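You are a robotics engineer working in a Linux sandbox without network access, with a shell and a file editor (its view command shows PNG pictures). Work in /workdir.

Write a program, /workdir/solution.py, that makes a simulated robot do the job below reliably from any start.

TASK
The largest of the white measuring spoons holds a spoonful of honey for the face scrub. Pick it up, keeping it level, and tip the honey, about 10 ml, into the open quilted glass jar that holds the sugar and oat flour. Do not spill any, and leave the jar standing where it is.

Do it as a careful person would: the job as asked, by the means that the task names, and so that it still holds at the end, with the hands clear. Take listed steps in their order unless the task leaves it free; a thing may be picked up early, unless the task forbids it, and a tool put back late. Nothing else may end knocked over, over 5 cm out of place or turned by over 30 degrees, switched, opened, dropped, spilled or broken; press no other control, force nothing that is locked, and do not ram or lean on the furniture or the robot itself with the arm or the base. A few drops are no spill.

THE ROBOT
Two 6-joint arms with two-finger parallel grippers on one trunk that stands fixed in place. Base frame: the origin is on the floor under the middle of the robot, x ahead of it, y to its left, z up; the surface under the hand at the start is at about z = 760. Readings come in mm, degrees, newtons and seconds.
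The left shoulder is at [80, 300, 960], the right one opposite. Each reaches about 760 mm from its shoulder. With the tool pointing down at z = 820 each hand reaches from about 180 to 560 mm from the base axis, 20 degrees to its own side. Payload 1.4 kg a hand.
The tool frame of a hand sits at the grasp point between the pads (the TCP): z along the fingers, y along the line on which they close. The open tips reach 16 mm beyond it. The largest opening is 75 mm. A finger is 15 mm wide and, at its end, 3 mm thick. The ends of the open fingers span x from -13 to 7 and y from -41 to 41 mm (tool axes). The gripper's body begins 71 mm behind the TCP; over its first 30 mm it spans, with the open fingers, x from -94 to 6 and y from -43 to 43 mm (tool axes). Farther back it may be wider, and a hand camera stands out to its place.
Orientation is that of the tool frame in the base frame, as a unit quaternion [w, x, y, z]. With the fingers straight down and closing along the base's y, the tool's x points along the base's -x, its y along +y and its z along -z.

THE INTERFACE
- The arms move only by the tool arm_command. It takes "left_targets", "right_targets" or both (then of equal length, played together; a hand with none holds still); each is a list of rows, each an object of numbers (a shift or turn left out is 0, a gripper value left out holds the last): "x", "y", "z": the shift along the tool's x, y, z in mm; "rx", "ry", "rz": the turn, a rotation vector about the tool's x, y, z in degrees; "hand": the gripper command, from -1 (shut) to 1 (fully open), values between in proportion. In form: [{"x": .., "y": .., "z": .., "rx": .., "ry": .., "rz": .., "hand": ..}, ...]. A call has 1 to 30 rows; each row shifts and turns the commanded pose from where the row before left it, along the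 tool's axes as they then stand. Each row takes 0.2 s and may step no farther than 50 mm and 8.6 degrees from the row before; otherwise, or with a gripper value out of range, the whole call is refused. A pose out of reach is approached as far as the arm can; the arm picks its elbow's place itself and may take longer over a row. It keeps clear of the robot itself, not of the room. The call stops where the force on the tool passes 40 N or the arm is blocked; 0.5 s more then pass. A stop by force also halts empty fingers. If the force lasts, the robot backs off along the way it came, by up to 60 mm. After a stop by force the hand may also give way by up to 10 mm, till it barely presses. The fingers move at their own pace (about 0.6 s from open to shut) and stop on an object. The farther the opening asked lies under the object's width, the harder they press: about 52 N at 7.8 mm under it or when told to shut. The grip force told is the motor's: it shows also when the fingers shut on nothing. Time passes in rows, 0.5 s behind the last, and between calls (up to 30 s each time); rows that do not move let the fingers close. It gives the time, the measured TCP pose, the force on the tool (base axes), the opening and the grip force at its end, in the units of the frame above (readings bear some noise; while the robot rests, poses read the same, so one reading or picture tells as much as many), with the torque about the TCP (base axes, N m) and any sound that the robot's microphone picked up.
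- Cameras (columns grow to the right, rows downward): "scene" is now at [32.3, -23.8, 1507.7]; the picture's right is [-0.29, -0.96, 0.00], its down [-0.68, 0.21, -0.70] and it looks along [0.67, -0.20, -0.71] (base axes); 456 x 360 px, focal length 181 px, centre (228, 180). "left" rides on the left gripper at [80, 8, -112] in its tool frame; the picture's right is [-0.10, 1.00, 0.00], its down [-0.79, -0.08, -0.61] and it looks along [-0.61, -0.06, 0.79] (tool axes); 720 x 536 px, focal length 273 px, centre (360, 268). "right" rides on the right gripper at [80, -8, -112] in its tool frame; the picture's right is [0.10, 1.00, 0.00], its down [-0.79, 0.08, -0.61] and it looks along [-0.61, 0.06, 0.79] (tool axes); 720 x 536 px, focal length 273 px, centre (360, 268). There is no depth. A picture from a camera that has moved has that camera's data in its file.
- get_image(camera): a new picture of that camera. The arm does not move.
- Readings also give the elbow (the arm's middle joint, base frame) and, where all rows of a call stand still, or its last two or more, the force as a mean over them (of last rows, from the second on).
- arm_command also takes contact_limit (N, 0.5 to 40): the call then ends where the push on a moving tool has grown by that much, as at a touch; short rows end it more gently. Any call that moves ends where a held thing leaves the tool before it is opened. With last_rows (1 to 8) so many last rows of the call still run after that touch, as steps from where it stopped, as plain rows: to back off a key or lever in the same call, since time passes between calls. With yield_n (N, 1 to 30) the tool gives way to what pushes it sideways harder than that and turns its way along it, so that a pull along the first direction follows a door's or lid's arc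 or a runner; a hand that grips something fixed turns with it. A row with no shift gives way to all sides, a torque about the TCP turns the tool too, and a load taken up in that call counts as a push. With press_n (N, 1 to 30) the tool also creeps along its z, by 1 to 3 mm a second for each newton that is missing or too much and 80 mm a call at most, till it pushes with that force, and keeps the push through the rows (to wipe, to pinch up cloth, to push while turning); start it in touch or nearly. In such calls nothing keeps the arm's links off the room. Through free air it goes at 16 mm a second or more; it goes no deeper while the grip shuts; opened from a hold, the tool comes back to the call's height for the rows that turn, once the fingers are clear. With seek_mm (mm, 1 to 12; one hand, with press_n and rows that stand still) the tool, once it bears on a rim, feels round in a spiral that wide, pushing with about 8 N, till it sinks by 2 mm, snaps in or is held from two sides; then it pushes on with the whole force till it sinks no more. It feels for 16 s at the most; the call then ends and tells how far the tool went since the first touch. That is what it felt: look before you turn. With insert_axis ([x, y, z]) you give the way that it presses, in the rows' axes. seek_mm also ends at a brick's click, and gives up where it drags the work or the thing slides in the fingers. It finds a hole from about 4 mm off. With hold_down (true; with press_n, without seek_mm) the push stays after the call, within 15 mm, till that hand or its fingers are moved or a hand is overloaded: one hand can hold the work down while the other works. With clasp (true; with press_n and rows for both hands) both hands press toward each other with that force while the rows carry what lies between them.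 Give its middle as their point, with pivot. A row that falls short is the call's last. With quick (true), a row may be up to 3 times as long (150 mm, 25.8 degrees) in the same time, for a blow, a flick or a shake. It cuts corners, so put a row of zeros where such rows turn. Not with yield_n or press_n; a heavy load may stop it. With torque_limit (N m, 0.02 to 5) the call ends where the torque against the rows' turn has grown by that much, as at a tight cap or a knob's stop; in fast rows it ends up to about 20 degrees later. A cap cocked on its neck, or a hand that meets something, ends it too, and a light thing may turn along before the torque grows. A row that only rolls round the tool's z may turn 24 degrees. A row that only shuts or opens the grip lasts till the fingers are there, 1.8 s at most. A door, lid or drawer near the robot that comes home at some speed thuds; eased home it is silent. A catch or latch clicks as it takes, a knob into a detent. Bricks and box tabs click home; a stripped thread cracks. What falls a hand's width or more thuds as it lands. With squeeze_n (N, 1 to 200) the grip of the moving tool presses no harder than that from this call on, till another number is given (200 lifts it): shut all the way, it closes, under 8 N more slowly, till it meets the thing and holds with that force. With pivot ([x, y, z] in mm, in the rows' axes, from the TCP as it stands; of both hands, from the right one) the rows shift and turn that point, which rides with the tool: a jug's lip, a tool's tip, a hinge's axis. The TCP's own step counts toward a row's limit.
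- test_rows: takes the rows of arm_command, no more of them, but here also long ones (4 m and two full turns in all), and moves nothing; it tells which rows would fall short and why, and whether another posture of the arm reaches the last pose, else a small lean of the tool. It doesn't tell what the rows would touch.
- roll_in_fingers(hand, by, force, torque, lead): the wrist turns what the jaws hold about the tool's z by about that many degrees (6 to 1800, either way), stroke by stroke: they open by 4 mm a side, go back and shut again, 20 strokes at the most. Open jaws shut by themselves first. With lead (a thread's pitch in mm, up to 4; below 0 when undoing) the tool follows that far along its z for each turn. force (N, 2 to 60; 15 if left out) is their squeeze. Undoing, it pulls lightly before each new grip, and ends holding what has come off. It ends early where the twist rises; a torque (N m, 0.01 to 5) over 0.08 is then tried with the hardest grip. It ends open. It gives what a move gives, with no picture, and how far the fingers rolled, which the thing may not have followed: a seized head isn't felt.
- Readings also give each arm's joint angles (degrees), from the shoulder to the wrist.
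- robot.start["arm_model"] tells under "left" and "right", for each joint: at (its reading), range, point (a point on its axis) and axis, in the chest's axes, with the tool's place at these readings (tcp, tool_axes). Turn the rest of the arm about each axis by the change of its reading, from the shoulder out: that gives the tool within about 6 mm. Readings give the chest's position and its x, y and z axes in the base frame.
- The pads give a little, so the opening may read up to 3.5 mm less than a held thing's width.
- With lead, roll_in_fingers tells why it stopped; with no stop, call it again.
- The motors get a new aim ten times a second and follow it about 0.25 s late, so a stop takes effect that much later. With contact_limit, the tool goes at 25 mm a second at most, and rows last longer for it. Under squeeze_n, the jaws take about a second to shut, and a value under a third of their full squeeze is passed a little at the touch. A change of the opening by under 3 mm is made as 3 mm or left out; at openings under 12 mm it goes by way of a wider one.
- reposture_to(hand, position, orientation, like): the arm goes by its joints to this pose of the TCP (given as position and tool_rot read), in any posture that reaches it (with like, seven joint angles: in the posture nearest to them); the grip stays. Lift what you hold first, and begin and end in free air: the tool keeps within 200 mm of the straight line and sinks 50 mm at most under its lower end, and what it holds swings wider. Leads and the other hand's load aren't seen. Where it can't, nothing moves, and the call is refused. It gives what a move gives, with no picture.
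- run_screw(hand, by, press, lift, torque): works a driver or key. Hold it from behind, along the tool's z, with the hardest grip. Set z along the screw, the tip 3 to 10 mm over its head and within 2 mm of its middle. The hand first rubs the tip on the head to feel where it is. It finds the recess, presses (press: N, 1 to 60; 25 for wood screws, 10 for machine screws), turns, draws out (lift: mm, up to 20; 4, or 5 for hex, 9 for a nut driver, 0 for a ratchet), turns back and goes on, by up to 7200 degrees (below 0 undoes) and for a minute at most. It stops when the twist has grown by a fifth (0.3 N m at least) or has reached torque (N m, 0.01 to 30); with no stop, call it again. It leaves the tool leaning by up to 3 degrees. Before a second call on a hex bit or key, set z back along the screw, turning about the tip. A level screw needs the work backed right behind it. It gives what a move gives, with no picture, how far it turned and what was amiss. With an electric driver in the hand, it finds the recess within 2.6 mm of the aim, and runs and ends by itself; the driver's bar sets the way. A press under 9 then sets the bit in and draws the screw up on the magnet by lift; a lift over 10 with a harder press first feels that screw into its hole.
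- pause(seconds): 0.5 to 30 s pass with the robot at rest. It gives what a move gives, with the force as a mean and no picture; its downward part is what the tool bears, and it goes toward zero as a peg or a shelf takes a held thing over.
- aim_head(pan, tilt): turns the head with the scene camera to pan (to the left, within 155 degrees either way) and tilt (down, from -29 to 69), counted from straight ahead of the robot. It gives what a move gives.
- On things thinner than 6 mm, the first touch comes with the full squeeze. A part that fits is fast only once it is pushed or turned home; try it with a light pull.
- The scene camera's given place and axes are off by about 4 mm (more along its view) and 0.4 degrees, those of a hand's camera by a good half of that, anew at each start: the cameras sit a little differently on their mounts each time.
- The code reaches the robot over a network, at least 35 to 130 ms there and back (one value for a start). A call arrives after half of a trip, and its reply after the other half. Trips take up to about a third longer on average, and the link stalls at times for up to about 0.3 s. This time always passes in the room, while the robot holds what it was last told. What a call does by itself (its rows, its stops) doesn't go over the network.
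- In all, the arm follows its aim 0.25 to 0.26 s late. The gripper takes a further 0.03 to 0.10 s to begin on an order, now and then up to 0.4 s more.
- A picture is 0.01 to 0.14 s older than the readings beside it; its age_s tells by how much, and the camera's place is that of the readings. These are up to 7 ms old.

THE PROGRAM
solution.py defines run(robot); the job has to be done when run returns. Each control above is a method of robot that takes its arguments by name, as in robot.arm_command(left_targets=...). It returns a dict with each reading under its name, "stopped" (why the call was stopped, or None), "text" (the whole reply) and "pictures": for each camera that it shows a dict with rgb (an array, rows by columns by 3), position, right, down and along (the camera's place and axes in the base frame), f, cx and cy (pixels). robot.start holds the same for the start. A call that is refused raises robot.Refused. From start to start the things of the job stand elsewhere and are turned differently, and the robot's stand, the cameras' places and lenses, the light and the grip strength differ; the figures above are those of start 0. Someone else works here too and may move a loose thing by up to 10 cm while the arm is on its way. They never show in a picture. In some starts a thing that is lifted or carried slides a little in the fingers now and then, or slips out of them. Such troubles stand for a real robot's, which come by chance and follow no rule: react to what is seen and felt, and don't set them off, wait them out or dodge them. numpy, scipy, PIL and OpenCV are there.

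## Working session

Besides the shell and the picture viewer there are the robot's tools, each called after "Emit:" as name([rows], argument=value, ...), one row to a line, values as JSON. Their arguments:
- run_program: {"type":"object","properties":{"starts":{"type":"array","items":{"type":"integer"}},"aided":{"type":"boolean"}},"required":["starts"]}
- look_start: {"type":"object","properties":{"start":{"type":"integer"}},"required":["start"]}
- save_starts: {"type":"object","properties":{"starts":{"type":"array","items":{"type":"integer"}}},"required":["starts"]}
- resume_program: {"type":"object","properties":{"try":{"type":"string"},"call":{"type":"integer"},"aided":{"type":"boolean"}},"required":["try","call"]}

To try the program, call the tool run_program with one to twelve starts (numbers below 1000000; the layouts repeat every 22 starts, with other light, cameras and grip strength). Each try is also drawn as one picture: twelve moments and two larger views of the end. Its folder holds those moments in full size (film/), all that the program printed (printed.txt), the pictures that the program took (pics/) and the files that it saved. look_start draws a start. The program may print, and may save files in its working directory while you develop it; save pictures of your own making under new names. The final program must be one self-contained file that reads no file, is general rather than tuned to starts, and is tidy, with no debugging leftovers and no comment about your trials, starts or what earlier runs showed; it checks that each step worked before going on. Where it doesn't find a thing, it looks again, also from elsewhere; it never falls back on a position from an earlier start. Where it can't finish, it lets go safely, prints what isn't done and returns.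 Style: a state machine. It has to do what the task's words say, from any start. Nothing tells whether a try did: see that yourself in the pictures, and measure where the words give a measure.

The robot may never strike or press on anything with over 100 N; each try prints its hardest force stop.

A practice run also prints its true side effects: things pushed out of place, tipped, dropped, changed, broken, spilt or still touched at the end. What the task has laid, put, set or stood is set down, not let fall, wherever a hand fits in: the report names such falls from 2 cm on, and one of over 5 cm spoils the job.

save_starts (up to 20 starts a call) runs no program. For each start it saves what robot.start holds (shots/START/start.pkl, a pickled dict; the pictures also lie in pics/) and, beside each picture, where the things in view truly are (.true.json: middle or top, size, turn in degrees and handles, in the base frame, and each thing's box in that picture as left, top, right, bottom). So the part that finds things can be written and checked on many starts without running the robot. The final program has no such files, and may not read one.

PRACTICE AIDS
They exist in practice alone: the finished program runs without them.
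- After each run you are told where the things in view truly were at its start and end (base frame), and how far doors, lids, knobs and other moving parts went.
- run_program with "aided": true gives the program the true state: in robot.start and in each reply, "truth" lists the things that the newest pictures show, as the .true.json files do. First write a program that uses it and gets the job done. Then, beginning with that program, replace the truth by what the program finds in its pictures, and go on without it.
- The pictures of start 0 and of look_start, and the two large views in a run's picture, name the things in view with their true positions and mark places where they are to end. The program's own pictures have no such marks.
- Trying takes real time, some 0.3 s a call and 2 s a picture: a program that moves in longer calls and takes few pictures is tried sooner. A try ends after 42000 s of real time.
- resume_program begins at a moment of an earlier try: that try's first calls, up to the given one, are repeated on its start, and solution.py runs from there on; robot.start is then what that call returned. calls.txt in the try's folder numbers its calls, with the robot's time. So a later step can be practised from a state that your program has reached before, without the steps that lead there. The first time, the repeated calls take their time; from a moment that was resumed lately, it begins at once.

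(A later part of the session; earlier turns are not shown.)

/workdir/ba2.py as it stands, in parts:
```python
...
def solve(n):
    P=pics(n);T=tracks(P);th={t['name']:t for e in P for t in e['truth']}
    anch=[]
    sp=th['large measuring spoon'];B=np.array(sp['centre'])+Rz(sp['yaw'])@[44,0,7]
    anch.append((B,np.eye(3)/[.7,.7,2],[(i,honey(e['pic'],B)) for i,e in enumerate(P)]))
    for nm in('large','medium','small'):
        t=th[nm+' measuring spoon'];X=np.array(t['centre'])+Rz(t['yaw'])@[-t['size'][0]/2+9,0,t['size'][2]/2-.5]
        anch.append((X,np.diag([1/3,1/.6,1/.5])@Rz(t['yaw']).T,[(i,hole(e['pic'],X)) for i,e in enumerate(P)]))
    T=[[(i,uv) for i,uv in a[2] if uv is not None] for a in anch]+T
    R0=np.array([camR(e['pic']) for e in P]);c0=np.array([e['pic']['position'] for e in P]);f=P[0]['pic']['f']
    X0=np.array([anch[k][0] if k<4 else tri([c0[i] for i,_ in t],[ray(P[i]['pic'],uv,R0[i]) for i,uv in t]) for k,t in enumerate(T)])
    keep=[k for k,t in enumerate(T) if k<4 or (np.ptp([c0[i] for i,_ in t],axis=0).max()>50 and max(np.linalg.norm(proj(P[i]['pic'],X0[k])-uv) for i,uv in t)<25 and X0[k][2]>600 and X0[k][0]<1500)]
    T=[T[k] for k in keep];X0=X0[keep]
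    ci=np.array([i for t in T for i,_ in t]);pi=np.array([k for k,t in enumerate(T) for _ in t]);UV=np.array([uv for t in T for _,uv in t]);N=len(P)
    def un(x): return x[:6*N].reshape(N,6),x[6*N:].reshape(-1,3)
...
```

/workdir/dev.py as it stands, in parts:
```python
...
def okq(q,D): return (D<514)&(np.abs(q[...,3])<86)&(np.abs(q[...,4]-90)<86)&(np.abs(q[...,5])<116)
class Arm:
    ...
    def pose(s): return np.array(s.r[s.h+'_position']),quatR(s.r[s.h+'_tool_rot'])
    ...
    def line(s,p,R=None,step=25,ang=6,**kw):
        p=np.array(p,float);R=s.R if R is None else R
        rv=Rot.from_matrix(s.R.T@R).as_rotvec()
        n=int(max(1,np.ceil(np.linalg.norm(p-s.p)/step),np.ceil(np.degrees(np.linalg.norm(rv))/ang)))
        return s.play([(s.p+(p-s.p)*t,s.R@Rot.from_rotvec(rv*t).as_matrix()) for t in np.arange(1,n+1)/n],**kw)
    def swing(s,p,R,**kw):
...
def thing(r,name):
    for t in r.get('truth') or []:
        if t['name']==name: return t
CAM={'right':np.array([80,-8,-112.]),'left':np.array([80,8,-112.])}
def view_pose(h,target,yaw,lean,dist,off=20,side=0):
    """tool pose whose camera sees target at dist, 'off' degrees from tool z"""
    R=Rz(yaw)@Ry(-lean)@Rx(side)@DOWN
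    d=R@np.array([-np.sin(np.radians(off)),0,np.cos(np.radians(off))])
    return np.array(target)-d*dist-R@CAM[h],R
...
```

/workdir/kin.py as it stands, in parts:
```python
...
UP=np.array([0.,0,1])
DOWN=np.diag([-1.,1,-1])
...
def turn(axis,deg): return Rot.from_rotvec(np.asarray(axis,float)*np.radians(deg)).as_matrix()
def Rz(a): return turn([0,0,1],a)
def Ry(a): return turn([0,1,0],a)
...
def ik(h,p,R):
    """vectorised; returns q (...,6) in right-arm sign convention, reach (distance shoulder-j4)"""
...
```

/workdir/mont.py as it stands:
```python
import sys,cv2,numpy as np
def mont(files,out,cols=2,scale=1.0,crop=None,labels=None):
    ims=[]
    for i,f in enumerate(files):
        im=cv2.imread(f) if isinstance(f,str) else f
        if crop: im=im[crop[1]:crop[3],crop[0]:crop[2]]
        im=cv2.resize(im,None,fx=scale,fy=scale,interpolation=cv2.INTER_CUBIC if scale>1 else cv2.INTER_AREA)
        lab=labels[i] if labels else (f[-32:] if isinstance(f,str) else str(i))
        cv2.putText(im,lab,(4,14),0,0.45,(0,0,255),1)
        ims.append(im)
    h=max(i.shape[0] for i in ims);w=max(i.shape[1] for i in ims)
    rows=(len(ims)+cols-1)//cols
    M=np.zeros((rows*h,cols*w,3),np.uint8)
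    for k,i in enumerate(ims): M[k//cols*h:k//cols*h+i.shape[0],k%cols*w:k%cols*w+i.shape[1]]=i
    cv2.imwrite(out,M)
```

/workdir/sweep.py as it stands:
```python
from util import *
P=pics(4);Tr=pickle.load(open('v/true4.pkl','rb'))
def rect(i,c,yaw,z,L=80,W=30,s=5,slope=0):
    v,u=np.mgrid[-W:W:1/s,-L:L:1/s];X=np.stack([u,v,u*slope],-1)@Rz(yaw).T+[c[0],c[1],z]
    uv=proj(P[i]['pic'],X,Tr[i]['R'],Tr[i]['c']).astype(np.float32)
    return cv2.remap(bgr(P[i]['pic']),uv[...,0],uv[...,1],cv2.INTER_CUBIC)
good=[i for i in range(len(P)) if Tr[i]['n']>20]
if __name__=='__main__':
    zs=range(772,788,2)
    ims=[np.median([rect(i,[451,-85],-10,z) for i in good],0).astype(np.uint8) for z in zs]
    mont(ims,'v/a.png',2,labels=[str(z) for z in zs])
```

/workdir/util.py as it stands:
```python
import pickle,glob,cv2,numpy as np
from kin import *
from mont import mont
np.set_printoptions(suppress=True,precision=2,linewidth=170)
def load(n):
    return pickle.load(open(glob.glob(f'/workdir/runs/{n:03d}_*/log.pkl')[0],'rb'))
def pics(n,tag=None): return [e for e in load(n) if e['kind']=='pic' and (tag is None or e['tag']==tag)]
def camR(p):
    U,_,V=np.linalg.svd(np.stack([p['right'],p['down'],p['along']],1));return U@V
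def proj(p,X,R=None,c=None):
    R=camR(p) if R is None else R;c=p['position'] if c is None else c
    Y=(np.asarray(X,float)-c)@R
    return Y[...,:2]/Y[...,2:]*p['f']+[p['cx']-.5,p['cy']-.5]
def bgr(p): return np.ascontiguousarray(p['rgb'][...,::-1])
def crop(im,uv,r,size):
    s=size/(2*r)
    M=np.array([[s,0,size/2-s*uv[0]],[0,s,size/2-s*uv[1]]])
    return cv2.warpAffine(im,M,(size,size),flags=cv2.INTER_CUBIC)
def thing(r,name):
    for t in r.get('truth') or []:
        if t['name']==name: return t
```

```bash
cd /workdir && cat > pourmap.py <<'E'
from util import *
def margin(q,D): return np.minimum.reduce([(516-D)/2,88-np.abs(q[...,3]),80-np.abs(q[...,4]-90),118-np.abs(q[...,5])])
ts=np.arange(0,111,10)
psis=np.arange(-180,180,10)
Z=np.array([Rz(a) for a in psis])[:,None]
for al in (0,180):
  for th in (0,15,25,35,45):
    Rr=Rz(al)@Ry(-th)@DOWN;pr=np.array([-52,0,1.])-6*Rz(al)[:,0]
    o=[]
    for rad in (350,420,480,540,580,620,660,700,740):
        best=(-99,)
        for phi in range(-90,91,15):
            d=Rz(phi)[:,0];Q=np.array([turn(np.cross(UP,d),t) for t in ts])
            p=Q@(pr-22*d)+np.outer(np.interp(ts,[0,60],[38,18]),UP)+np.outer(np.interp(ts,[0,90],[10,0]),d)
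            P=(Z@p[...,None])[...,0]+[60+rad,-300,861];R=Z@Q@Rr
            m=margin(*ik('right',P,R)).min(1);k=m.argmax()
            best=max(best,(int(m[k]),int(psis[k]),phi))
        o.append('%4d %4d %3d'%best)
    print('%3d %2d'%(al,th),'|'.join(o))
E
python3 pourmap.py
```

```text
Traceback (most recent call last):
  File "/workdir/pourmap.py", line 18, in <module>
    o.append('%4d %4d %3d'%best)
             ~~~~~~~~~~~~~^~~~~
TypeError: not enough arguments for format string
```

```bash
cd /workdir && sed -i 's/best=(-99,)/best=(-999,0,0)/' pourmap.py && python3 pourmap.py
```

```text
  0  0  -64   20  75| -51  160  45| -37  150  60| -24  110  90| -33   30  90| -51   20  90| -70   30  75| -89   30  75|-108   30  75
  0 15  -46   90  15| -38  130  30| -26  100  45| -19   80  60| -18   50  75| -23   20  90| -39   10  90| -58   10  90| -77   10  90
  0 25   -4  100  15|  -4  100  15|  -9   90  15|  -7   70  30| -10   50  75| -10   30  90| -19   10  90| -37   10  90| -57   10  90
  0 35    4   90  30|   3   90  15|   3   80  30|  -1   50  45|   0   50  45|  -3   40  75|  -3   20  90| -17   10  90| -35    0  90
  0 45   13   60  30|  11   60  45|  10   70  30|   9   60  30|  10   50  45|   7   30  60|   6   30  60|   0   10  90| -14    0  90
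180  0  -51   10 -90| -42  160  45| -27  130  90| -26   90  90| -25   60  90| -27   40  90| -41   30  90| -55   20  90| -74   20  90
180 15  -53   10 -90| -38  140  90| -24  140  90| -25  100  90| -34   50  90| -50   40  90| -67   30  90| -86   30  90|-105   30  90
180 25  -52  150  90| -35  150  90| -21  150  90| -10 -180  75| -29  170  90| -47  170 -75| -67  170  90| -86  170  90|-105  170 -75
180 35  -48  160  90| -31  160  90| -18  160  90|  -4  160  90|  -8 -180  75| -26  170 -75| -45  170 -75| -64 -180  90| -83 -180  90
180 45  -44  170  90| -27  170  90| -13 -180  90|  -2  170  90|   3  160  90|  -6 -180  75| -25  170 -75| -44  170 -75| -63 -180  90
```

```bash
cd /workdir && cat > pourmap.py <<'E'
from util import *
import sys
def margin(q,D): return np.minimum.reduce([(516-D)/2,88-np.abs(q[...,3]),80-np.abs(q[...,4]-90),118-np.abs(q[...,5])])
psis=np.arange(-180,180,2.5)
Z=np.array([Rz(a) for a in psis])[:,None]
for T in (105,):
 ts=np.linspace(0,T,11)
 for al in (0,180):
  for th in (0,15,25,35,40,45):
    Rr=Rz(al)@Ry(-th)@DOWN;pr=np.array([-52,0,1.])-6*Rz(al)[:,0]
    o=[]
    for rad in (350,420,480,540,580,620,660,700,740):
        best=(-999,0,0,0)
        for phi in range(-120,121,10):
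            d=Rz(phi)[:,0];Q=np.array([turn(np.cross(UP,d),t) for t in ts])
            p=Q@(pr-22*d)+np.outer(np.interp(ts,[0,60],[38,18]),UP)+np.outer(np.interp(ts,[0,90],[10,0]),d)
            P=(Z@p[...,None])[...,0]+[60+rad,-300,861];R=Z@Q@Rr
            M=margin(*ik('right',P,R))
            for sl in range(-4,5):
                m=M[(np.arange(144)[:,None]+sl*np.arange(11))%144,np.arange(11)].min(1);k=m.argmax()
                best=max(best,(int(m[k]),int(psis[k]),phi,sl))
        o.append('%3d %4d %4d %2d'%best)
    print('%3d %2d'%(al,th),'|'.join(o))
E
python3 pourmap.py
```

```text
  0  0 -58  127 -120 -4|-43  160  100 -2|-29  147   90 -1|-16   62   50  4|-28    7  -90 -4|-47    7  -90 -4|-67   27 -110 -4|-86   17 -100 -4|-105   17 -100 -4
  0 15 -23   95    0  1|-18  110  -30  2|-14   45   50  4| -5   40   60  4| -3   20   70  4|-18    7  -90 -4|-37    7  -90 -4|-56    7  -90 -4|-75    7  -90 -4
  0 25   4   87    0  1|  2   95   10  0|  1   80   30  0|  1   52   30  1|  4   25   70  4|  1    5   80  4|-16    5  -90 -2|-35    5  -90 -2|-54    5  -90 -2
  0 35  13   60    0  2| 12   82    0  1| 10   67   40  0| 10   52   30  1|  9   40   40  1|  9   15   80  4|  4    5  -90 -4|-14    5  -90 -2|-33    5  -90 -2
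  0 40  17   67   10  1| 15   70   20  1| 15   67   40  0| 15   52   30  1| 14   37   40  1| 12   32   80  3| 13    2  -80 -4| -3    5  -90 -2|-22    5  -90 -2
  0 45  21   67   10  1| 20   70   20  1| 19   65   20  1| 19   50   30  1| 18   37   40  1| 14   35   60  0| 14   15   80  3|  6    5  -90 -2|-12    7  -90 -4
180  0 -38  115 -110 -4|-31  177  -20  0|-19  127  -30  2| -5   52   90  3| -9   45   50  4|-22   35   60  4|-35   22   70  4|-51   10   80  4|-69    7   80  3
180 15 -28  110 -120 -4|-20  170 -120  3|-10  170  110 -2|-15   62   60  4|-26   32   60  4|-43   17   70  4|-61    7  -90 -4|-80    7  -90 -4|-100   17 -100 -4
180 25 -16   92 -120 -4| -8  167  120 -2| -3  175  110 -2| -8  177  -90  1|-27  177  100 -4|-46  177  100 -4|-65  177  100 -4|-85  177  100 -4|-104  177  100 -4
180 35   5  175 -120  2|  6  170 -120  2|  6  167  120 -1|  6  145  120  0| -6  177  -90  1|-25  177  -90  1|-44  177  -90  1|-63  172  -90  4|-83  177  -90  1
180 40  10  175 -120  2| 11  170 -120  2| 10  167  120 -1| 11  145  120  0|  3  177  -90  1|-14  172  -90  4|-34  177  -90  1|-53  177  -90  1|-72  172  -90  4
180 45  15  172 -120  2| 15  167  120 -1| 15  170  120 -1| 15  172  120 -1|  9  177  -90  1| -4  175  -90  2|-24  177  -90  1|-43  177  -90  1|-62  172  -90  4
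```

```bash
cd /workdir && sed -i "s/\[-t\['size'\]\[0\]\/2+9,0,t\['size'\]\[2\]\/2-.5\]/[-t['size'][0]\/2+9,0,-t['size'][2]\/2+3]/; s/@\[44,0,7\]/@[43,0,3]/; s/np.eye(3)\/\[.7,.7,2\]/np.eye(3)\/[1.5,.7,4]/" ba2.py && python3 ba2.py 4 | head -27 | cut -c1-150 && python3 -c "
from sweep import *
ims=[];lab=[]
for z,sl in [(769,.115),(770,.115),(771,.115),(770,.1)]:
    ims.append(np.median([rect(i,[451,-85],-10,z,slope=sl) for i in good],0).astype(np.uint8));lab.append(str((z,sl)))
mont(ims,'v/a.png',2,labels=lab)
zs=list(range(841,849,2))+list(range(856,864,2))
ims=[np.median([rect(i,[561,1],0,z,40,40,5) for i in good if i<23],0).astype(np.uint8) for z in zs]
mont(ims,'v/b.png',4,labels=[str(z) for z in zs])
cv2.imwrite('v/a.png',np.vstack([cv2.imread('v/a.png'),cv2.imread('v/b.png')]))
"
```

```text
med err 0.21609801926095917 anchors [(26, array([ 0.5,  0. , -0.6])), (20, array([-0.8,  0.1,  0.2])), (9, array([-0.4, -0.1,  0.1])), (9, array([-0.1
[ 0. 27. 93. 60. 90. -0.] 24 dtcp [-1.7  1.8 -1.8] rot(arm) [-1.5 -0.2  1.7] rot(tool) [ 1.5 -0.2 -1.7]
[  14.   43.   58.   82.   60. -112.] 7 dtcp [ 1.4  2.1 -3.7] rot(arm) [-1.4 -0.4  1.5] rot(tool) [-0.8  1.2 -1.4]
[ 25.  31.  82.  42.  72. -72.] 24 dtcp [ 2.1  1.1 -4.5] rot(arm) [-2.1  0.3  1.3] rot(tool) [-0.5  1.6 -1.8]
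[ 49.  23.  75.  60.  96. -70.] 42 dtcp [ 2.   0.5 -4.5] rot(arm) [-2.2  0.9  1.4] rot(tool) [-0.2  1.7 -2.2]
[ 24.  32.  69.  60.  69. -65.] 27 dtcp [ 2.1  3.2 -3.1] rot(arm) [-2.2  0.   1.6] rot(tool) [-0.1  1.8 -2. ]
[ 27.  10. 109.  32.  84. -53.] 39 dtcp [ 0.7  0.2 -3.2] rot(arm) [-2.2  0.4  1.1] rot(tool) [ 0.4  1.5 -2. ]
[ 33.   3. 119.  19.  94. -46.] 50 dtcp [ 0.8  0.1 -3.2] rot(arm) [-2.4  0.6  0.9] rot(tool) [ 0.6  1.3 -2.3]
[ 50.  38.  54.  74. 111. -35.] 32 dtcp [ 2.5 -1.6 -2.7] rot(arm) [-1.9  1.4  1.5] rot(tool) [ 0.9  1.4 -2.3]
[ 36.  36.  71.  49.  94. -34.] 56 dtcp [ 1.6  1.4 -4.6] rot(arm) [-2.5  0.7  1.3] rot(tool) [ 1.2  1.4 -2.3]
[ 13.  35.  74.  51.  57. -24.] 29 dtcp [ 1.3  3.9 -5.1] rot(arm) [-2.  -0.1  1.2] rot(tool) [ 0.9  1.4 -1.6]
[ 25.  12.  79.  58.  78. -22.] 56 dtcp [ 2.7 -0.  -4.5] rot(arm) [-2.   0.3  1. ] rot(tool) [ 0.9  1.1 -1.8]
[ 42.  26.  84.  34. 107.  -6.] 41 dtcp [-0.4  0.3 -3.5] rot(arm) [-2.5  1.1  1. ] rot(tool) [ 1.5  0.5 -2.5]
[26. 43. 46. 75. 84. -5.] 48 dtcp [ 1.7  0.9 -3.8] rot(arm) [-2.2  0.5  1.4] rot(tool) [ 1.6  0.8 -1.9]
[33. 43. 56. 46. 98. 18.] 68 dtcp [ 0.8 -0.5 -4.5] rot(arm) [-2.3  1.1  0.9] rot(tool) [ 1.5  0.4 -2.1]
[ 6. 28. 82. 45. 64. 20.] 65 dtcp [ 0.1  2.5 -5.3] rot(arm) [-1.9  0.1  1.1] rot(tool) [ 1.5  0.4 -1.5]
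[  2.   9. 115.  34.  66.  61.] 89 dtcp [-2.3  2.7 -6. ] rot(arm) [-1.8 -0.1  1.3] rot(tool) [ 1.2 -0.7 -1.7]
[15. 52. 40. 84. 86. 61.] 50 dtcp [-0.7  1.5 -5.1] rot(arm) [-1.9  0.3  1.5] rot(tool) [ 1.2 -1.3 -1.6]
[ 41.  18.  94.  39. 115.  62.] 51 dtcp [-1.3 -0.8 -5.5] rot(arm) [-2.4  1.5  1. ] rot(tool) [ 1.2 -1.2 -2.5]
[ 24. -10. 125.  28. 100.  62.] 58 dtcp [-1.1  0.5 -5.4] rot(arm) [-2.3  0.8  1. ] rot(tool) [ 0.9 -0.9 -2.3]
[  9.   6. 111.  38.  79.  65.] 73 dtcp [-2.7  1.9 -5.1] rot(arm) [-2.1  0.1  1.2] rot(tool) [ 1.  -1.1 -1.9]
[ 49.  44.  51.  67. 122.  74.] 34 dtcp [ 0.2  1.  -5.1] rot(arm) [-2.3  1.7  1.4] rot(tool) [ 0.9 -1.6 -2.6]
[ 36.  30.  80.  60. 105.  74.] 48 dtcp [-1.4  0.4 -5.5] rot(arm) [-2.2  1.2  1.6] rot(tool) [ 1.1 -1.6 -2.2]
[ 45.  12.  97.  48. 117.  99.] 43 dtcp [-1.3 -0.6 -5.5] rot(arm) [-2.3  1.7  1. ] rot(tool) [ 0.4 -1.8 -2.4]
[26. 53. 63. 63. 90. 36.] 78 dtcp [-0.7 -0.3 -4.3] rot(arm) [-2.1  0.4  1.9] rot(tool) [ 1.9 -0.9 -2. ]
[26. 53. 63. 63. 90. 36.] 84 dtcp [-0.7 -0.2 -4.4] rot(arm) [-2.1  0.4  1.9] rot(tool) [ 1.9 -0.9 -1.9]
[21. 48. 63. 69. 90. 31.] 118 dtcp [-0.4  0.5 -4.9] rot(arm) [-2.   0.4  1.9] rot(tool) [ 1.9 -0.7 -1.9]
```

View /workdir/v/a.png

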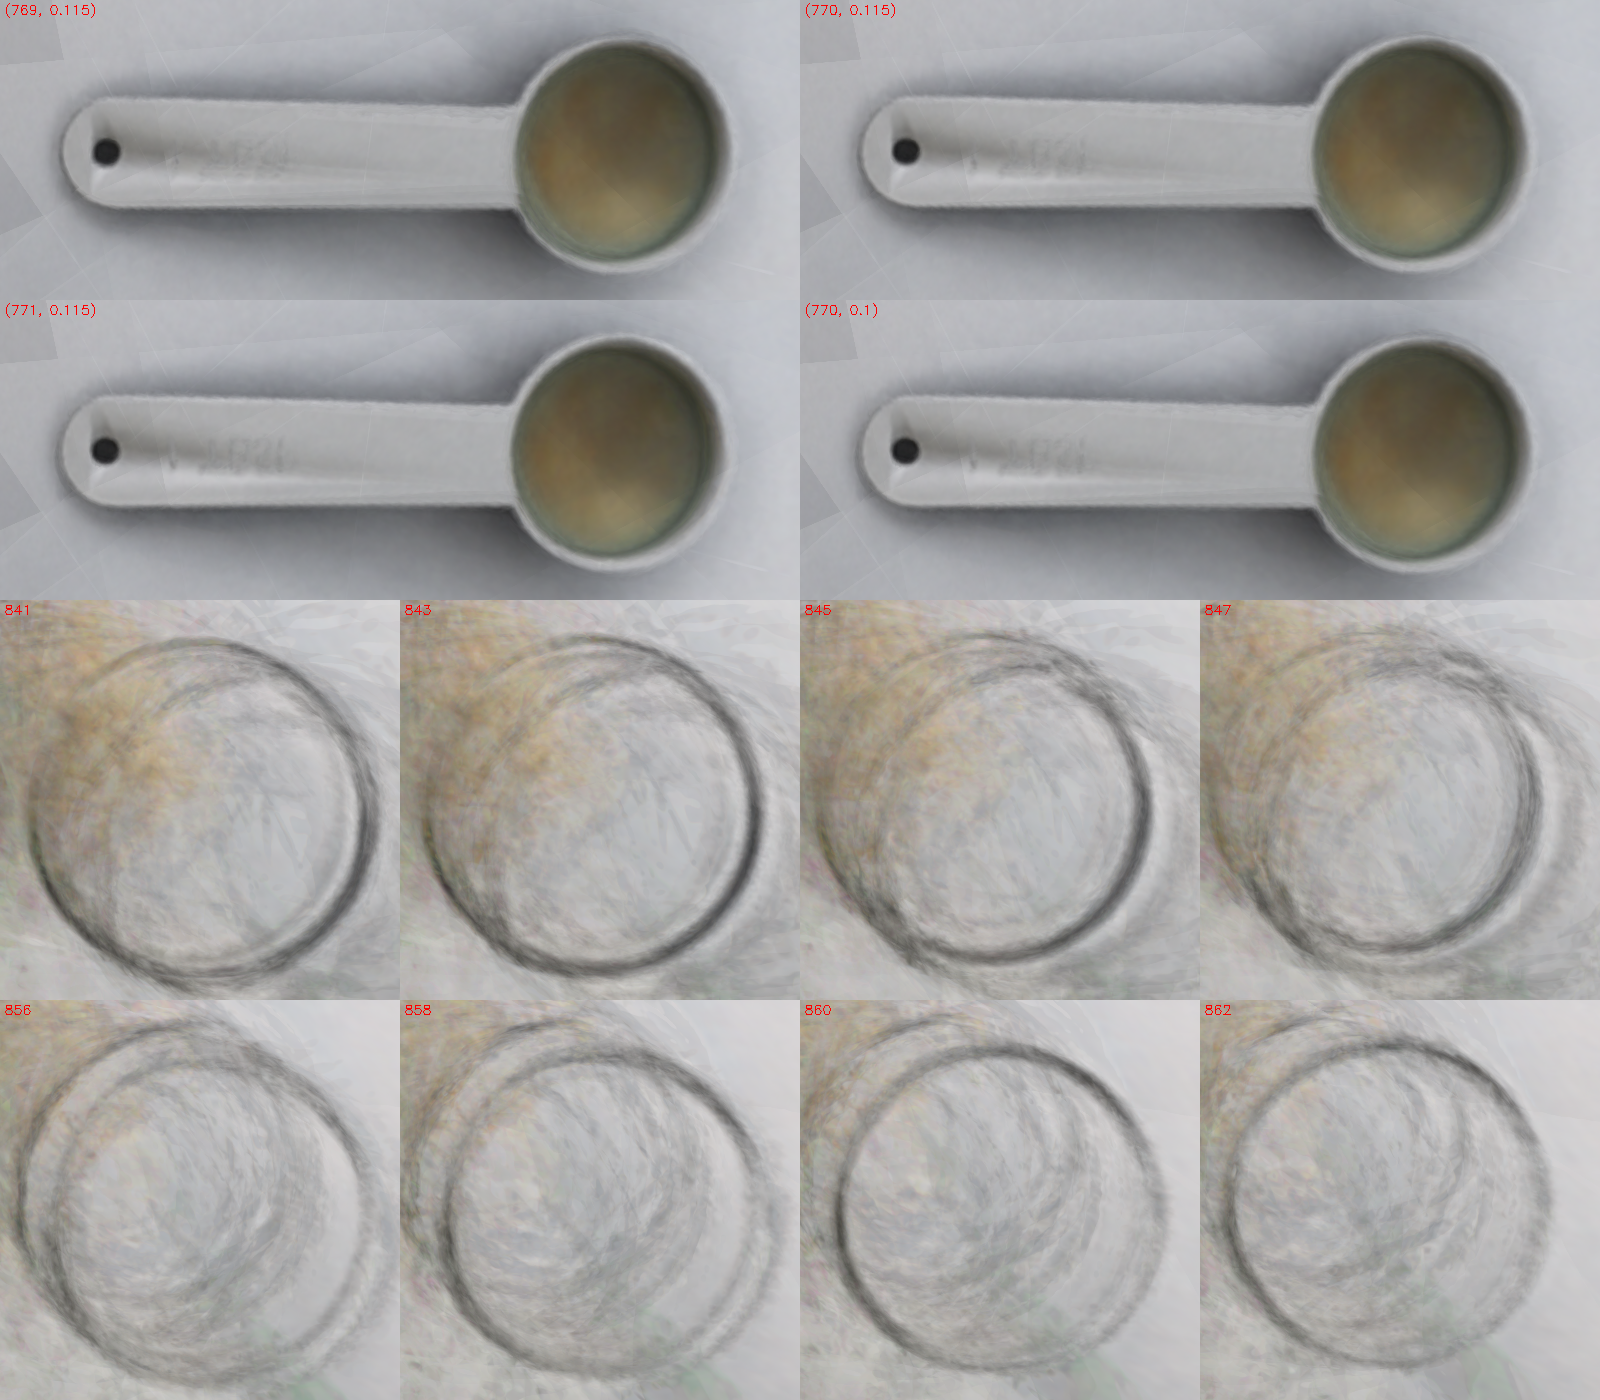

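```bash
cd /workdir && cat > exp.py <<'E'
def run(robot):
    log=[];A=Arm(robot,'right',log)
    S='large measuring spoon';J='quilted glass jar'
    sp=thing(robot.start,S);jar=thing(robot.start,J)
    c=np.array(sp['centre']);j=np.array(jar['centre'])
    rng=np.random.default_rng(int(robot.start['pictures']['scene']['f']*10))
    seen={t['name']:t for t in robot.start['truth']}
    def pic(tag):
        for t in A.pic(tag)['truth']:
            o=seen.get(t['name'])
            if o and t['name']!='lid' and o['centre']!=t['centre']: print('MOVED',tag,A.r['time_s'],t['name'],o['centre'],o.get('yaw'),t['centre'],t.get('yaw'),'tcp',A.pose()[0])
            seen[t['name']]=t
    pic('start')
    A.swing([400,-280,950],Ry(-10)@DOWN,say=False)
    V=[]
    while len(V)<20:
        tgt=c+(j-c)*rng.uniform(0,1)
        p,R=view_pose('right',tgt,rng.uniform(-70,110),rng.uniform(-10,55),rng.uniform(230,400),rng.uniform(-5,25),rng.uniform(-35,35))
        q,D=ik('right',p,R)
        if okq(q,D) and p[2]>920 and (p+R@CAM['right'])[2]>950 and p[1]<80 and (p+R@CAM['right'])[1]<120: V.append((q[5],p,R))
    for _,p,R in sorted(V,key=lambda v:v[0]):
        A.swing(p,R,say=False);pic('view')
    B=c+Rz(sp['yaw'])@[43,0,0];d=B-[60,-300,769];a=np.degrees(np.arctan2(d[1],d[0]));r=np.linalg.norm(d)
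    g=B-d/r*max(0,r-630);R=Rz(a)@Ry(-42)@DOWN
    A.swing(g+[0,0,135],R,say=False);pic('hover')
    lat=abs((Rz(-a)@(j-g))[1])
    if lat>115:
        A.line(g+[0,0,60],say=False);pic('low');A.line(g+[0,0,40],say=False);pic('low');A.line(g+[0,0,135],say=False)
    d=j-[60,-300,811];a=np.degrees(np.arctan2(d[1],d[0]));r=np.linalg.norm(d)
    A.swing(j-d/r*50+[0,0,95],Rz(a)@Ry(-42)@DOWN,say=False);pic('jar')
    pickle.dump(log,open('log.pkl','wb'))
E
cat kin.py dev.py exp.py > solution.py
```

```text
(no output)
```

Emit:
run_program(starts=[1,2,4,9,13,21], aided=true)

```text
start 1: the program ran to its end; ended at 41 s after 51 calls; force stops 0; side effects: none; picture: runs/007_start1/film.png
truly, at the start (base frame, mm): large measuring spoon middle [675.0, -145.0, 769.0], turned -133.0 degrees; quilted glass jar middle [561.0, -49.0, 811.0], turned -90.0 degrees; vanilla cap middle [510.0, 245.0, 858.0], turned -78.0 degrees; vanilla extract bottle middle [510.0, 245.0, 811.0], turned -78.0 degrees; mixing spatula middle [520.0, -275.0, 762.0], turned -12.0 degrees; lid middle [550.0, 385.0, 834.0], turned -105.0 degrees; lid middle [585.0, 315.0, 834.0], turned -80.0 degrees; tea tree oil bottle middle [550.0, 385.0, 800.0], turned -105.0 degrees; lavender oil bottle middle [585.0, 315.0, 800.0], turned -80.0 degrees; medium measuring spoon middle [559.0, -350.0, 766.0], turned 7.0 degrees; small measuring spoon middle [541.0, -399.0, 765.0], turned -2.0 degrees; gift jar lid middle [505.0, 500.0, 811.0], turned -90.0 degrees; metal screw band middle [535.0, 149.0, 768.0], turned -60.0 degrees; flat metal lid middle [535.0, 148.0, 761.0], turned -76.0 degrees; small gift jar middle [505.0, 500.0, 788.0], turned -90.0 degrees; kitchen scale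 middle [525.0, -575.0, 769.0], turned -90.0 degrees
truly, at the end (base frame, mm): large measuring spoon middle [675.0, -145.0, 769.0], turned -133.0 degrees; quilted glass jar middle [561.0, -49.0, 811.0], turned -90.0 degrees; vanilla cap middle [510.0, 245.0, 858.0], turned -78.0 degrees; vanilla extract bottle middle [510.0, 245.0, 811.0], turned -78.0 degrees; honey bottle middle [566.0, 41.0, 788.0], turned -66.0 degrees; lid middle [550.0, 385.0, 834.0], turned -105.0 degrees; lid middle [585.0, 315.0, 834.0], turned -80.0 degrees; tea tree oil bottle middle [550.0, 385.0, 800.0], turned -105.0 degrees; lavender oil bottle middle [585.0, 315.0, 800.0], turned -80.0 degrees; honey cap middle [643.0, 75.0, 788.0], turned -66.0 degrees; honey flip lid middle [655.0, 80.0, 789.0], turned to 0.0 degrees (shut 0.0, open 165.0); metal screw band middle [535.0, 149.0, 768.0], turned -60.0 degrees; gift jar lid middle [505.0, 500.0, 811.0], turned -90.0 degrees; flat metal lid middle [535.0, 148.0, 761.0], turned -76.0 degrees; small gift jar middle [505.0, 500.0, 788.0], turned -90.0 degrees; mixing spatula middle [520.0, -275.0, 762.0], turned -12.0 degrees
truly, parts that move: honey flip lid turns from 0 (shut) to 165 (open) degrees: 0 at the start, 0 to 0 on the way, 0 at the end

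start 2: the program ran to its end; ended at 39 s after 46 calls; force stops 0; side effects: none; picture: runs/007_start2/film.png
truly, at the start (base frame, mm): large measuring spoon middle [537.0, -147.0, 769.0], turned 3.0 degrees; quilted glass jar middle [561.0, -49.0, 811.0], turned -90.0 degrees; vanilla cap middle [510.0, 245.0, 858.0], turned -78.0 degrees; vanilla extract bottle middle [510.0, 245.0, 811.0], turned -78.0 degrees; mixing spatula middle [520.0, -275.0, 762.0], turned -12.0 degrees; lid middle [550.0, 385.0, 834.0], turned -105.0 degrees; tea tree oil bottle middle [550.0, 385.0, 800.0], turned -105.0 degrees; lavender oil bottle middle [585.0, 315.0, 800.0], turned -80.0 degrees; medium measuring spoon middle [559.0, -350.0, 766.0], turned 7.0 degrees; small measuring spoon middle [541.0, -399.0, 765.0], turned -2.0 degrees; gift jar lid middle [505.0, 500.0, 811.0], turned -90.0 degrees; metal screw band middle [535.0, 149.0, 768.0], turned -60.0 degrees; flat metal lid middle [535.0, 148.0, 761.0], turned -76.0 degrees; small gift jar middle [505.0, 500.0, 788.0], turned -90.0 degrees; kitchen scale middle [525.0, -575.0, 769.0], turned -90.0 degrees; honey bottle middle [566.0, 41.0, 788.0], turned -66.0 degrees
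truly, at the end (base frame, mm): large measuring spoon middle [537.0, -147.0, 769.0], turned 3.0 degrees; quilted glass jar middle [561.0, -49.0, 811.0], turned -90.0 degrees; vanilla cap middle [510.0, 245.0, 858.0], turned -78.0 degrees; vanilla extract bottle middle [510.0, 245.0, 811.0], turned -78.0 degrees; honey bottle middle [566.0, 41.0, 788.0], turned -66.0 degrees; lid middle [550.0, 385.0, 834.0], turned -105.0 degrees; lid middle [585.0, 315.0, 834.0], turned -80.0 degrees; tea tree oil bottle middle [550.0, 385.0, 800.0], turned -105.0 degrees; lavender oil bottle middle [585.0, 315.0, 800.0], turned -80.0 degrees; honey cap middle [643.0, 75.0, 788.0], turned -66.0 degrees; honey flip lid middle [655.0, 80.0, 789.0], turned to 0.0 degrees (shut 0.0, open 165.0); gift jar lid middle [505.0, 500.0, 811.0], turned -90.0 degrees; metal screw band middle [535.0, 149.0, 768.0], turned -60.0 degrees; flat metal lid middle [535.0, 148.0, 761.0], turned -76.0 degrees; mixing spatula middle [520.0, -275.0, 762.0], turned -12.0 degrees; small gift jar middle [505.0, 500.0, 788.0], turned -90.0 degrees
truly, parts that move: honey flip lid turns from 0 (shut) to 165 (open) degrees: 0 at the start, 0 to 0 on the way, 0 at the end

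start 4: the program ran to its end; ended at 42 s after 46 calls; force stops 0; side effects: none; picture: runs/007_start4/film.png
truly, at the start (base frame, mm): large measuring spoon middle [690.0, -70.0, 769.0], turned 126.0 degrees; quilted glass jar middle [513.0, -85.0, 811.0], turned 168.0 degrees; vanilla cap middle [510.0, 345.0, 858.0], turned -78.0 degrees; vanilla extract bottle middle [510.0, 345.0, 811.0], turned -78.0 degrees; metal screw band middle [535.0, 249.0, 768.0], turned -60.0 degrees; small measuring spoon middle [541.0, -299.0, 765.0], turned -2.0 degrees; flat metal lid middle [535.0, 248.0, 761.0], turned -76.0 degrees; medium measuring spoon middle [559.0, -250.0, 766.0], turned 7.0 degrees; mixing spatula middle [520.0, -175.0, 762.0], turned -12.0 degrees; kitchen scale middle [525.0, -475.0, 769.0], turned -90.0 degrees; honey bottle middle [566.0, 141.0, 788.0], turned -66.0 degrees; lid middle [550.0, 485.0, 834.0], turned -105.0 degrees; kitchen scale tare button middle [439.0, -530.0, 779.0], slid to -0.0 (shut 0.0, open 2.0); tea tree oil bottle middle [550.0, 485.0, 800.0], turned -105.0 degrees; honey cap middle [643.0, 175.0, 788.0], turned -66.0 degrees; honey flip lid middle [655.0, 180.0, 789.0], turned to 0.0 degrees (shut 0.0, open 165.0)
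truly, at the end (base frame, mm): large measuring spoon middle [690.0, -70.0, 769.0], turned 126.0 degrees; quilted glass jar middle [513.0, -85.0, 811.0], turned 168.0 degrees; vanilla cap middle [510.0, 345.0, 858.0], turned -78.0 degrees; vanilla extract bottle middle [510.0, 345.0, 811.0], turned -78.0 degrees; mixing spatula middle [520.0, -175.0, 762.0], turned -12.0 degrees; metal screw band middle [535.0, 249.0, 768.0], turned -60.0 degrees; flat metal lid middle [535.0, 248.0, 761.0], turned -76.0 degrees; medium measuring spoon middle [559.0, -250.0, 766.0], turned 7.0 degrees; lid middle [585.0, 415.0, 834.0], turned -80.0 degrees; small measuring spoon middle [541.0, -299.0, 765.0], turned -2.0 degrees; lavender oil bottle middle [585.0, 415.0, 800.0], turned -80.0 degrees; honey bottle middle [566.0, 141.0, 788.0], turned -66.0 degrees; lid middle [550.0, 485.0, 834.0], turned -105.0 degrees; tea tree oil bottle middle [550.0, 485.0, 800.0], turned -105.0 degrees; honey cap middle [643.0, 175.0, 788.0], turned -66.0 degrees; honey flip lid middle [655.0, 180.0, 789.0], turned to 0.0 degrees (shut 0.0, open 165.0)
truly, parts that move: kitchen scale tare button slides from 0 (shut) to 2 (open) mm: -0 at the start, -0 to -0 on the way, -0 at the end; honey flip lid turns from 0 (shut) to 165 (open) degrees: 0 at the start, 0 to 0 on the way, 0 at the end

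start 9: the program ran to its end; ended at 37 s after 46 calls; force stops 0; side effects: none; picture: runs/007_start9/film.png
truly, at the start (base frame, mm): large measuring spoon middle [498.0, -93.0, 769.0], turned -6.0 degrees; quilted glass jar middle [665.0, -70.0, 811.0], turned -1.0 degrees; vanilla cap middle [560.0, 295.0, 858.0], turned -78.0 degrees; vanilla extract bottle middle [560.0, 295.0, 811.0], turned -78.0 degrees; mixing spatula middle [570.0, -225.0, 762.0], turned -12.0 degrees; small measuring spoon middle [591.0, -349.0, 765.0], turned -2.0 degrees; metal screw band middle [585.0, 199.0, 768.0], turned -60.0 degrees; medium measuring spoon middle [609.0, -300.0, 766.0], turned 7.0 degrees; flat metal lid middle [585.0, 198.0, 761.0], turned -76.0 degrees; lavender oil bottle middle [635.0, 365.0, 800.0], turned -80.0 degrees; gift jar lid middle [555.0, 550.0, 811.0], turned -90.0 degrees; kitchen scale middle [575.0, -525.0, 769.0], turned -90.0 degrees; small gift jar middle [555.0, 550.0, 788.0], turned -90.0 degrees; kitchen scale tare button middle [489.0, -580.0, 779.0], slid to -0.0 (shut 0.0, open 2.0); honey bottle middle [616.0, 91.0, 788.0], turned -66.0 degrees; honey cap middle [693.0, 125.0, 788.0], turned -66.0 degrees
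truly, at the end (base frame, mm): large measuring spoon middle [498.0, -93.0, 769.0], turned -6.0 degrees; quilted glass jar middle [665.0, -70.0, 811.0], turned -1.0 degrees; vanilla cap middle [560.0, 295.0, 858.0], turned -78.0 degrees; vanilla extract bottle middle [560.0, 295.0, 811.0], turned -78.0 degrees; honey bottle middle [616.0, 91.0, 788.0], turned -66.0 degrees; mixing spatula middle [570.0, -225.0, 762.0], turned -12.0 degrees; metal screw band middle [585.0, 199.0, 768.0], turned -60.0 degrees; flat metal lid middle [585.0, 198.0, 761.0], turned -76.0 degrees; lid middle [635.0, 365.0, 834.0], turned -80.0 degrees; honey cap middle [693.0, 125.0, 788.0], turned -66.0 degrees; medium measuring spoon middle [609.0, -300.0, 766.0], turned 7.0 degrees; tea tree oil bottle middle [600.0, 435.0, 800.0], turned -105.0 degrees; honey flip lid middle [705.0, 130.0, 789.0], turned to 0.0 degrees (shut 0.0, open 165.0); lavender oil bottle middle [635.0, 365.0, 800.0], turned -80.0 degrees; small measuring spoon middle [591.0, -349.0, 765.0], turned -2.0 degrees; gift jar lid middle [555.0, 550.0, 811.0], turned -90.0 degrees
truly, parts that move: kitchen scale tare button slides from 0 (shut) to 2 (open) mm: -0 at the start, -0 to -0 on the way, -0 at the end; honey flip lid turns from 0 (shut) to 165 (open) degrees: 0 at the start, 0 to 0 on the way, 0 at the end

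start 13: the program ran to its end; ended at 47 s after 51 calls; force stops 0; side effects: none; picture: runs/007_start13/film.png
truly, at the start (base frame, mm): large measuring spoon middle [689.0, -164.0, 769.0], turned -174.0 degrees; quilted glass jar middle [561.0, 1.0, 811.0], turned -90.0 degrees; vanilla cap middle [510.0, 295.0, 858.0], turned -78.0 degrees; vanilla extract bottle middle [510.0, 295.0, 811.0], turned -78.0 degrees; mixing spatula middle [520.0, -225.0, 762.0], turned -12.0 degrees; small measuring spoon middle [541.0, -349.0, 765.0], turned -2.0 degrees; medium measuring spoon middle [559.0, -300.0, 766.0], turned 7.0 degrees; lid middle [585.0, 365.0, 834.0], turned -80.0 degrees; metal screw band middle [535.0, 199.0, 768.0], turned -60.0 degrees; flat metal lid middle [535.0, 198.0, 761.0], turned -76.0 degrees; lavender oil bottle middle [585.0, 365.0, 800.0], turned -80.0 degrees; tea tree oil bottle middle [550.0, 435.0, 800.0], turned -105.0 degrees; gift jar lid middle [505.0, 550.0, 811.0], turned -90.0 degrees; kitchen scale middle [525.0, -525.0, 769.0], turned -90.0 degrees; honey bottle middle [566.0, 91.0, 788.0], turned -66.0 degrees; small gift jar middle [505.0, 550.0, 788.0], turned -90.0 degrees
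truly, at the end (base frame, mm): large measuring spoon middle [689.0, -164.0, 769.0], turned -174.0 degrees; quilted glass jar middle [561.0, 1.0, 811.0], turned -90.0 degrees; vanilla cap middle [510.0, 295.0, 858.0], turned -78.0 degrees; vanilla extract bottle middle [510.0, 295.0, 811.0], turned -78.0 degrees; honey bottle middle [566.0, 91.0, 788.0], turned -66.0 degrees; lid middle [585.0, 365.0, 834.0], turned -80.0 degrees; metal screw band middle [535.0, 199.0, 768.0], turned -60.0 degrees; flat metal lid middle [535.0, 198.0, 761.0], turned -76.0 degrees; lavender oil bottle middle [585.0, 365.0, 800.0], turned -80.0 degrees; tea tree oil bottle middle [550.0, 435.0, 800.0], turned -105.0 degrees; honey cap middle [643.0, 125.0, 788.0], turned -66.0 degrees; mixing spatula middle [520.0, -225.0, 762.0], turned -12.0 degrees; gift jar lid middle [505.0, 550.0, 811.0], turned -90.0 degrees; small gift jar middle [505.0, 550.0, 788.0], turned -90.0 degrees; medium measuring spoon middle [559.0, -300.0, 766.0], turned 7.0 degrees; small measuring spoon middle [541.0, -349.0, 765.0], turned -2.0 degrees
truly, parts that move: honey flip lid turns from 0 (shut) to 165 (open) degrees: 0 at the start, 0 to 0 on the way, 0 at the end

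start 21: the program ran to its end; ended at 46 s after 51 calls; force stops 0; side effects: none; picture: runs/007_start21/film.png
truly, at the start (base frame, mm): large measuring spoon middle [469.0, -110.0, 769.0], turned -41.0 degrees; quilted glass jar middle [511.0, 1.0, 811.0], turned -90.0 degrees; vanilla cap middle [460.0, 295.0, 858.0], turned -78.0 degrees; vanilla extract bottle middle [460.0, 295.0, 811.0], turned -78.0 degrees; lid middle [535.0, 365.0, 834.0], turned -80.0 degrees; small measuring spoon middle [491.0, -349.0, 765.0], turned -2.0 degrees; mixing spatula middle [470.0, -225.0, 762.0], turned -12.0 degrees; medium measuring spoon middle [509.0, -300.0, 766.0], turned 7.0 degrees; lid middle [500.0, 435.0, 834.0], turned -105.0 degrees; lavender oil bottle middle [535.0, 365.0, 800.0], turned -80.0 degrees; metal screw band middle [485.0, 199.0, 768.0], turned -60.0 degrees; flat metal lid middle [485.0, 198.0, 761.0], turned -76.0 degrees; tea tree oil bottle middle [500.0, 435.0, 800.0], turned -105.0 degrees; honey bottle middle [516.0, 91.0, 788.0], turned -66.0 degrees; kitchen scale middle [475.0, -525.0, 769.0], turned -90.0 degrees; gift jar lid middle [455.0, 550.0, 811.0], turned -90.0 degrees
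truly, at the end (base frame, mm): large measuring spoon middle [469.0, -110.0, 769.0], turned -41.0 degrees; quilted glass jar middle [511.0, 1.0, 811.0], turned -90.0 degrees; vanilla cap middle [460.0, 295.0, 858.0], turned -78.0 degrees; vanilla extract bottle middle [460.0, 295.0, 811.0], turned -78.0 degrees; lid middle [535.0, 365.0, 834.0], turned -80.0 degrees; honey bottle middle [516.0, 91.0, 788.0], turned -66.0 degrees; lid middle [500.0, 435.0, 834.0], turned -105.0 degrees; metal screw band middle [485.0, 199.0, 768.0], turned -60.0 degrees; lavender oil bottle middle [535.0, 365.0, 800.0], turned -80.0 degrees; flat metal lid middle [485.0, 198.0, 761.0], turned -76.0 degrees; tea tree oil bottle middle [500.0, 435.0, 800.0], turned -105.0 degrees; honey cap middle [593.0, 125.0, 788.0], turned -66.0 degrees; mixing spatula middle [470.0, -225.0, 762.0], turned -12.0 degrees; gift jar lid middle [455.0, 550.0, 811.0], turned -90.0 degrees; small gift jar middle [455.0, 550.0, 788.0], turned -90.0 degrees; medium measuring spoon middle [509.0, -300.0, 766.0], turned 7.0 degrees
truly, parts that move: honey flip lid turns from 0 (shut) to 165 (open) degrees: 0 at the start, 0 to 0 on the way, 0 at the end
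```

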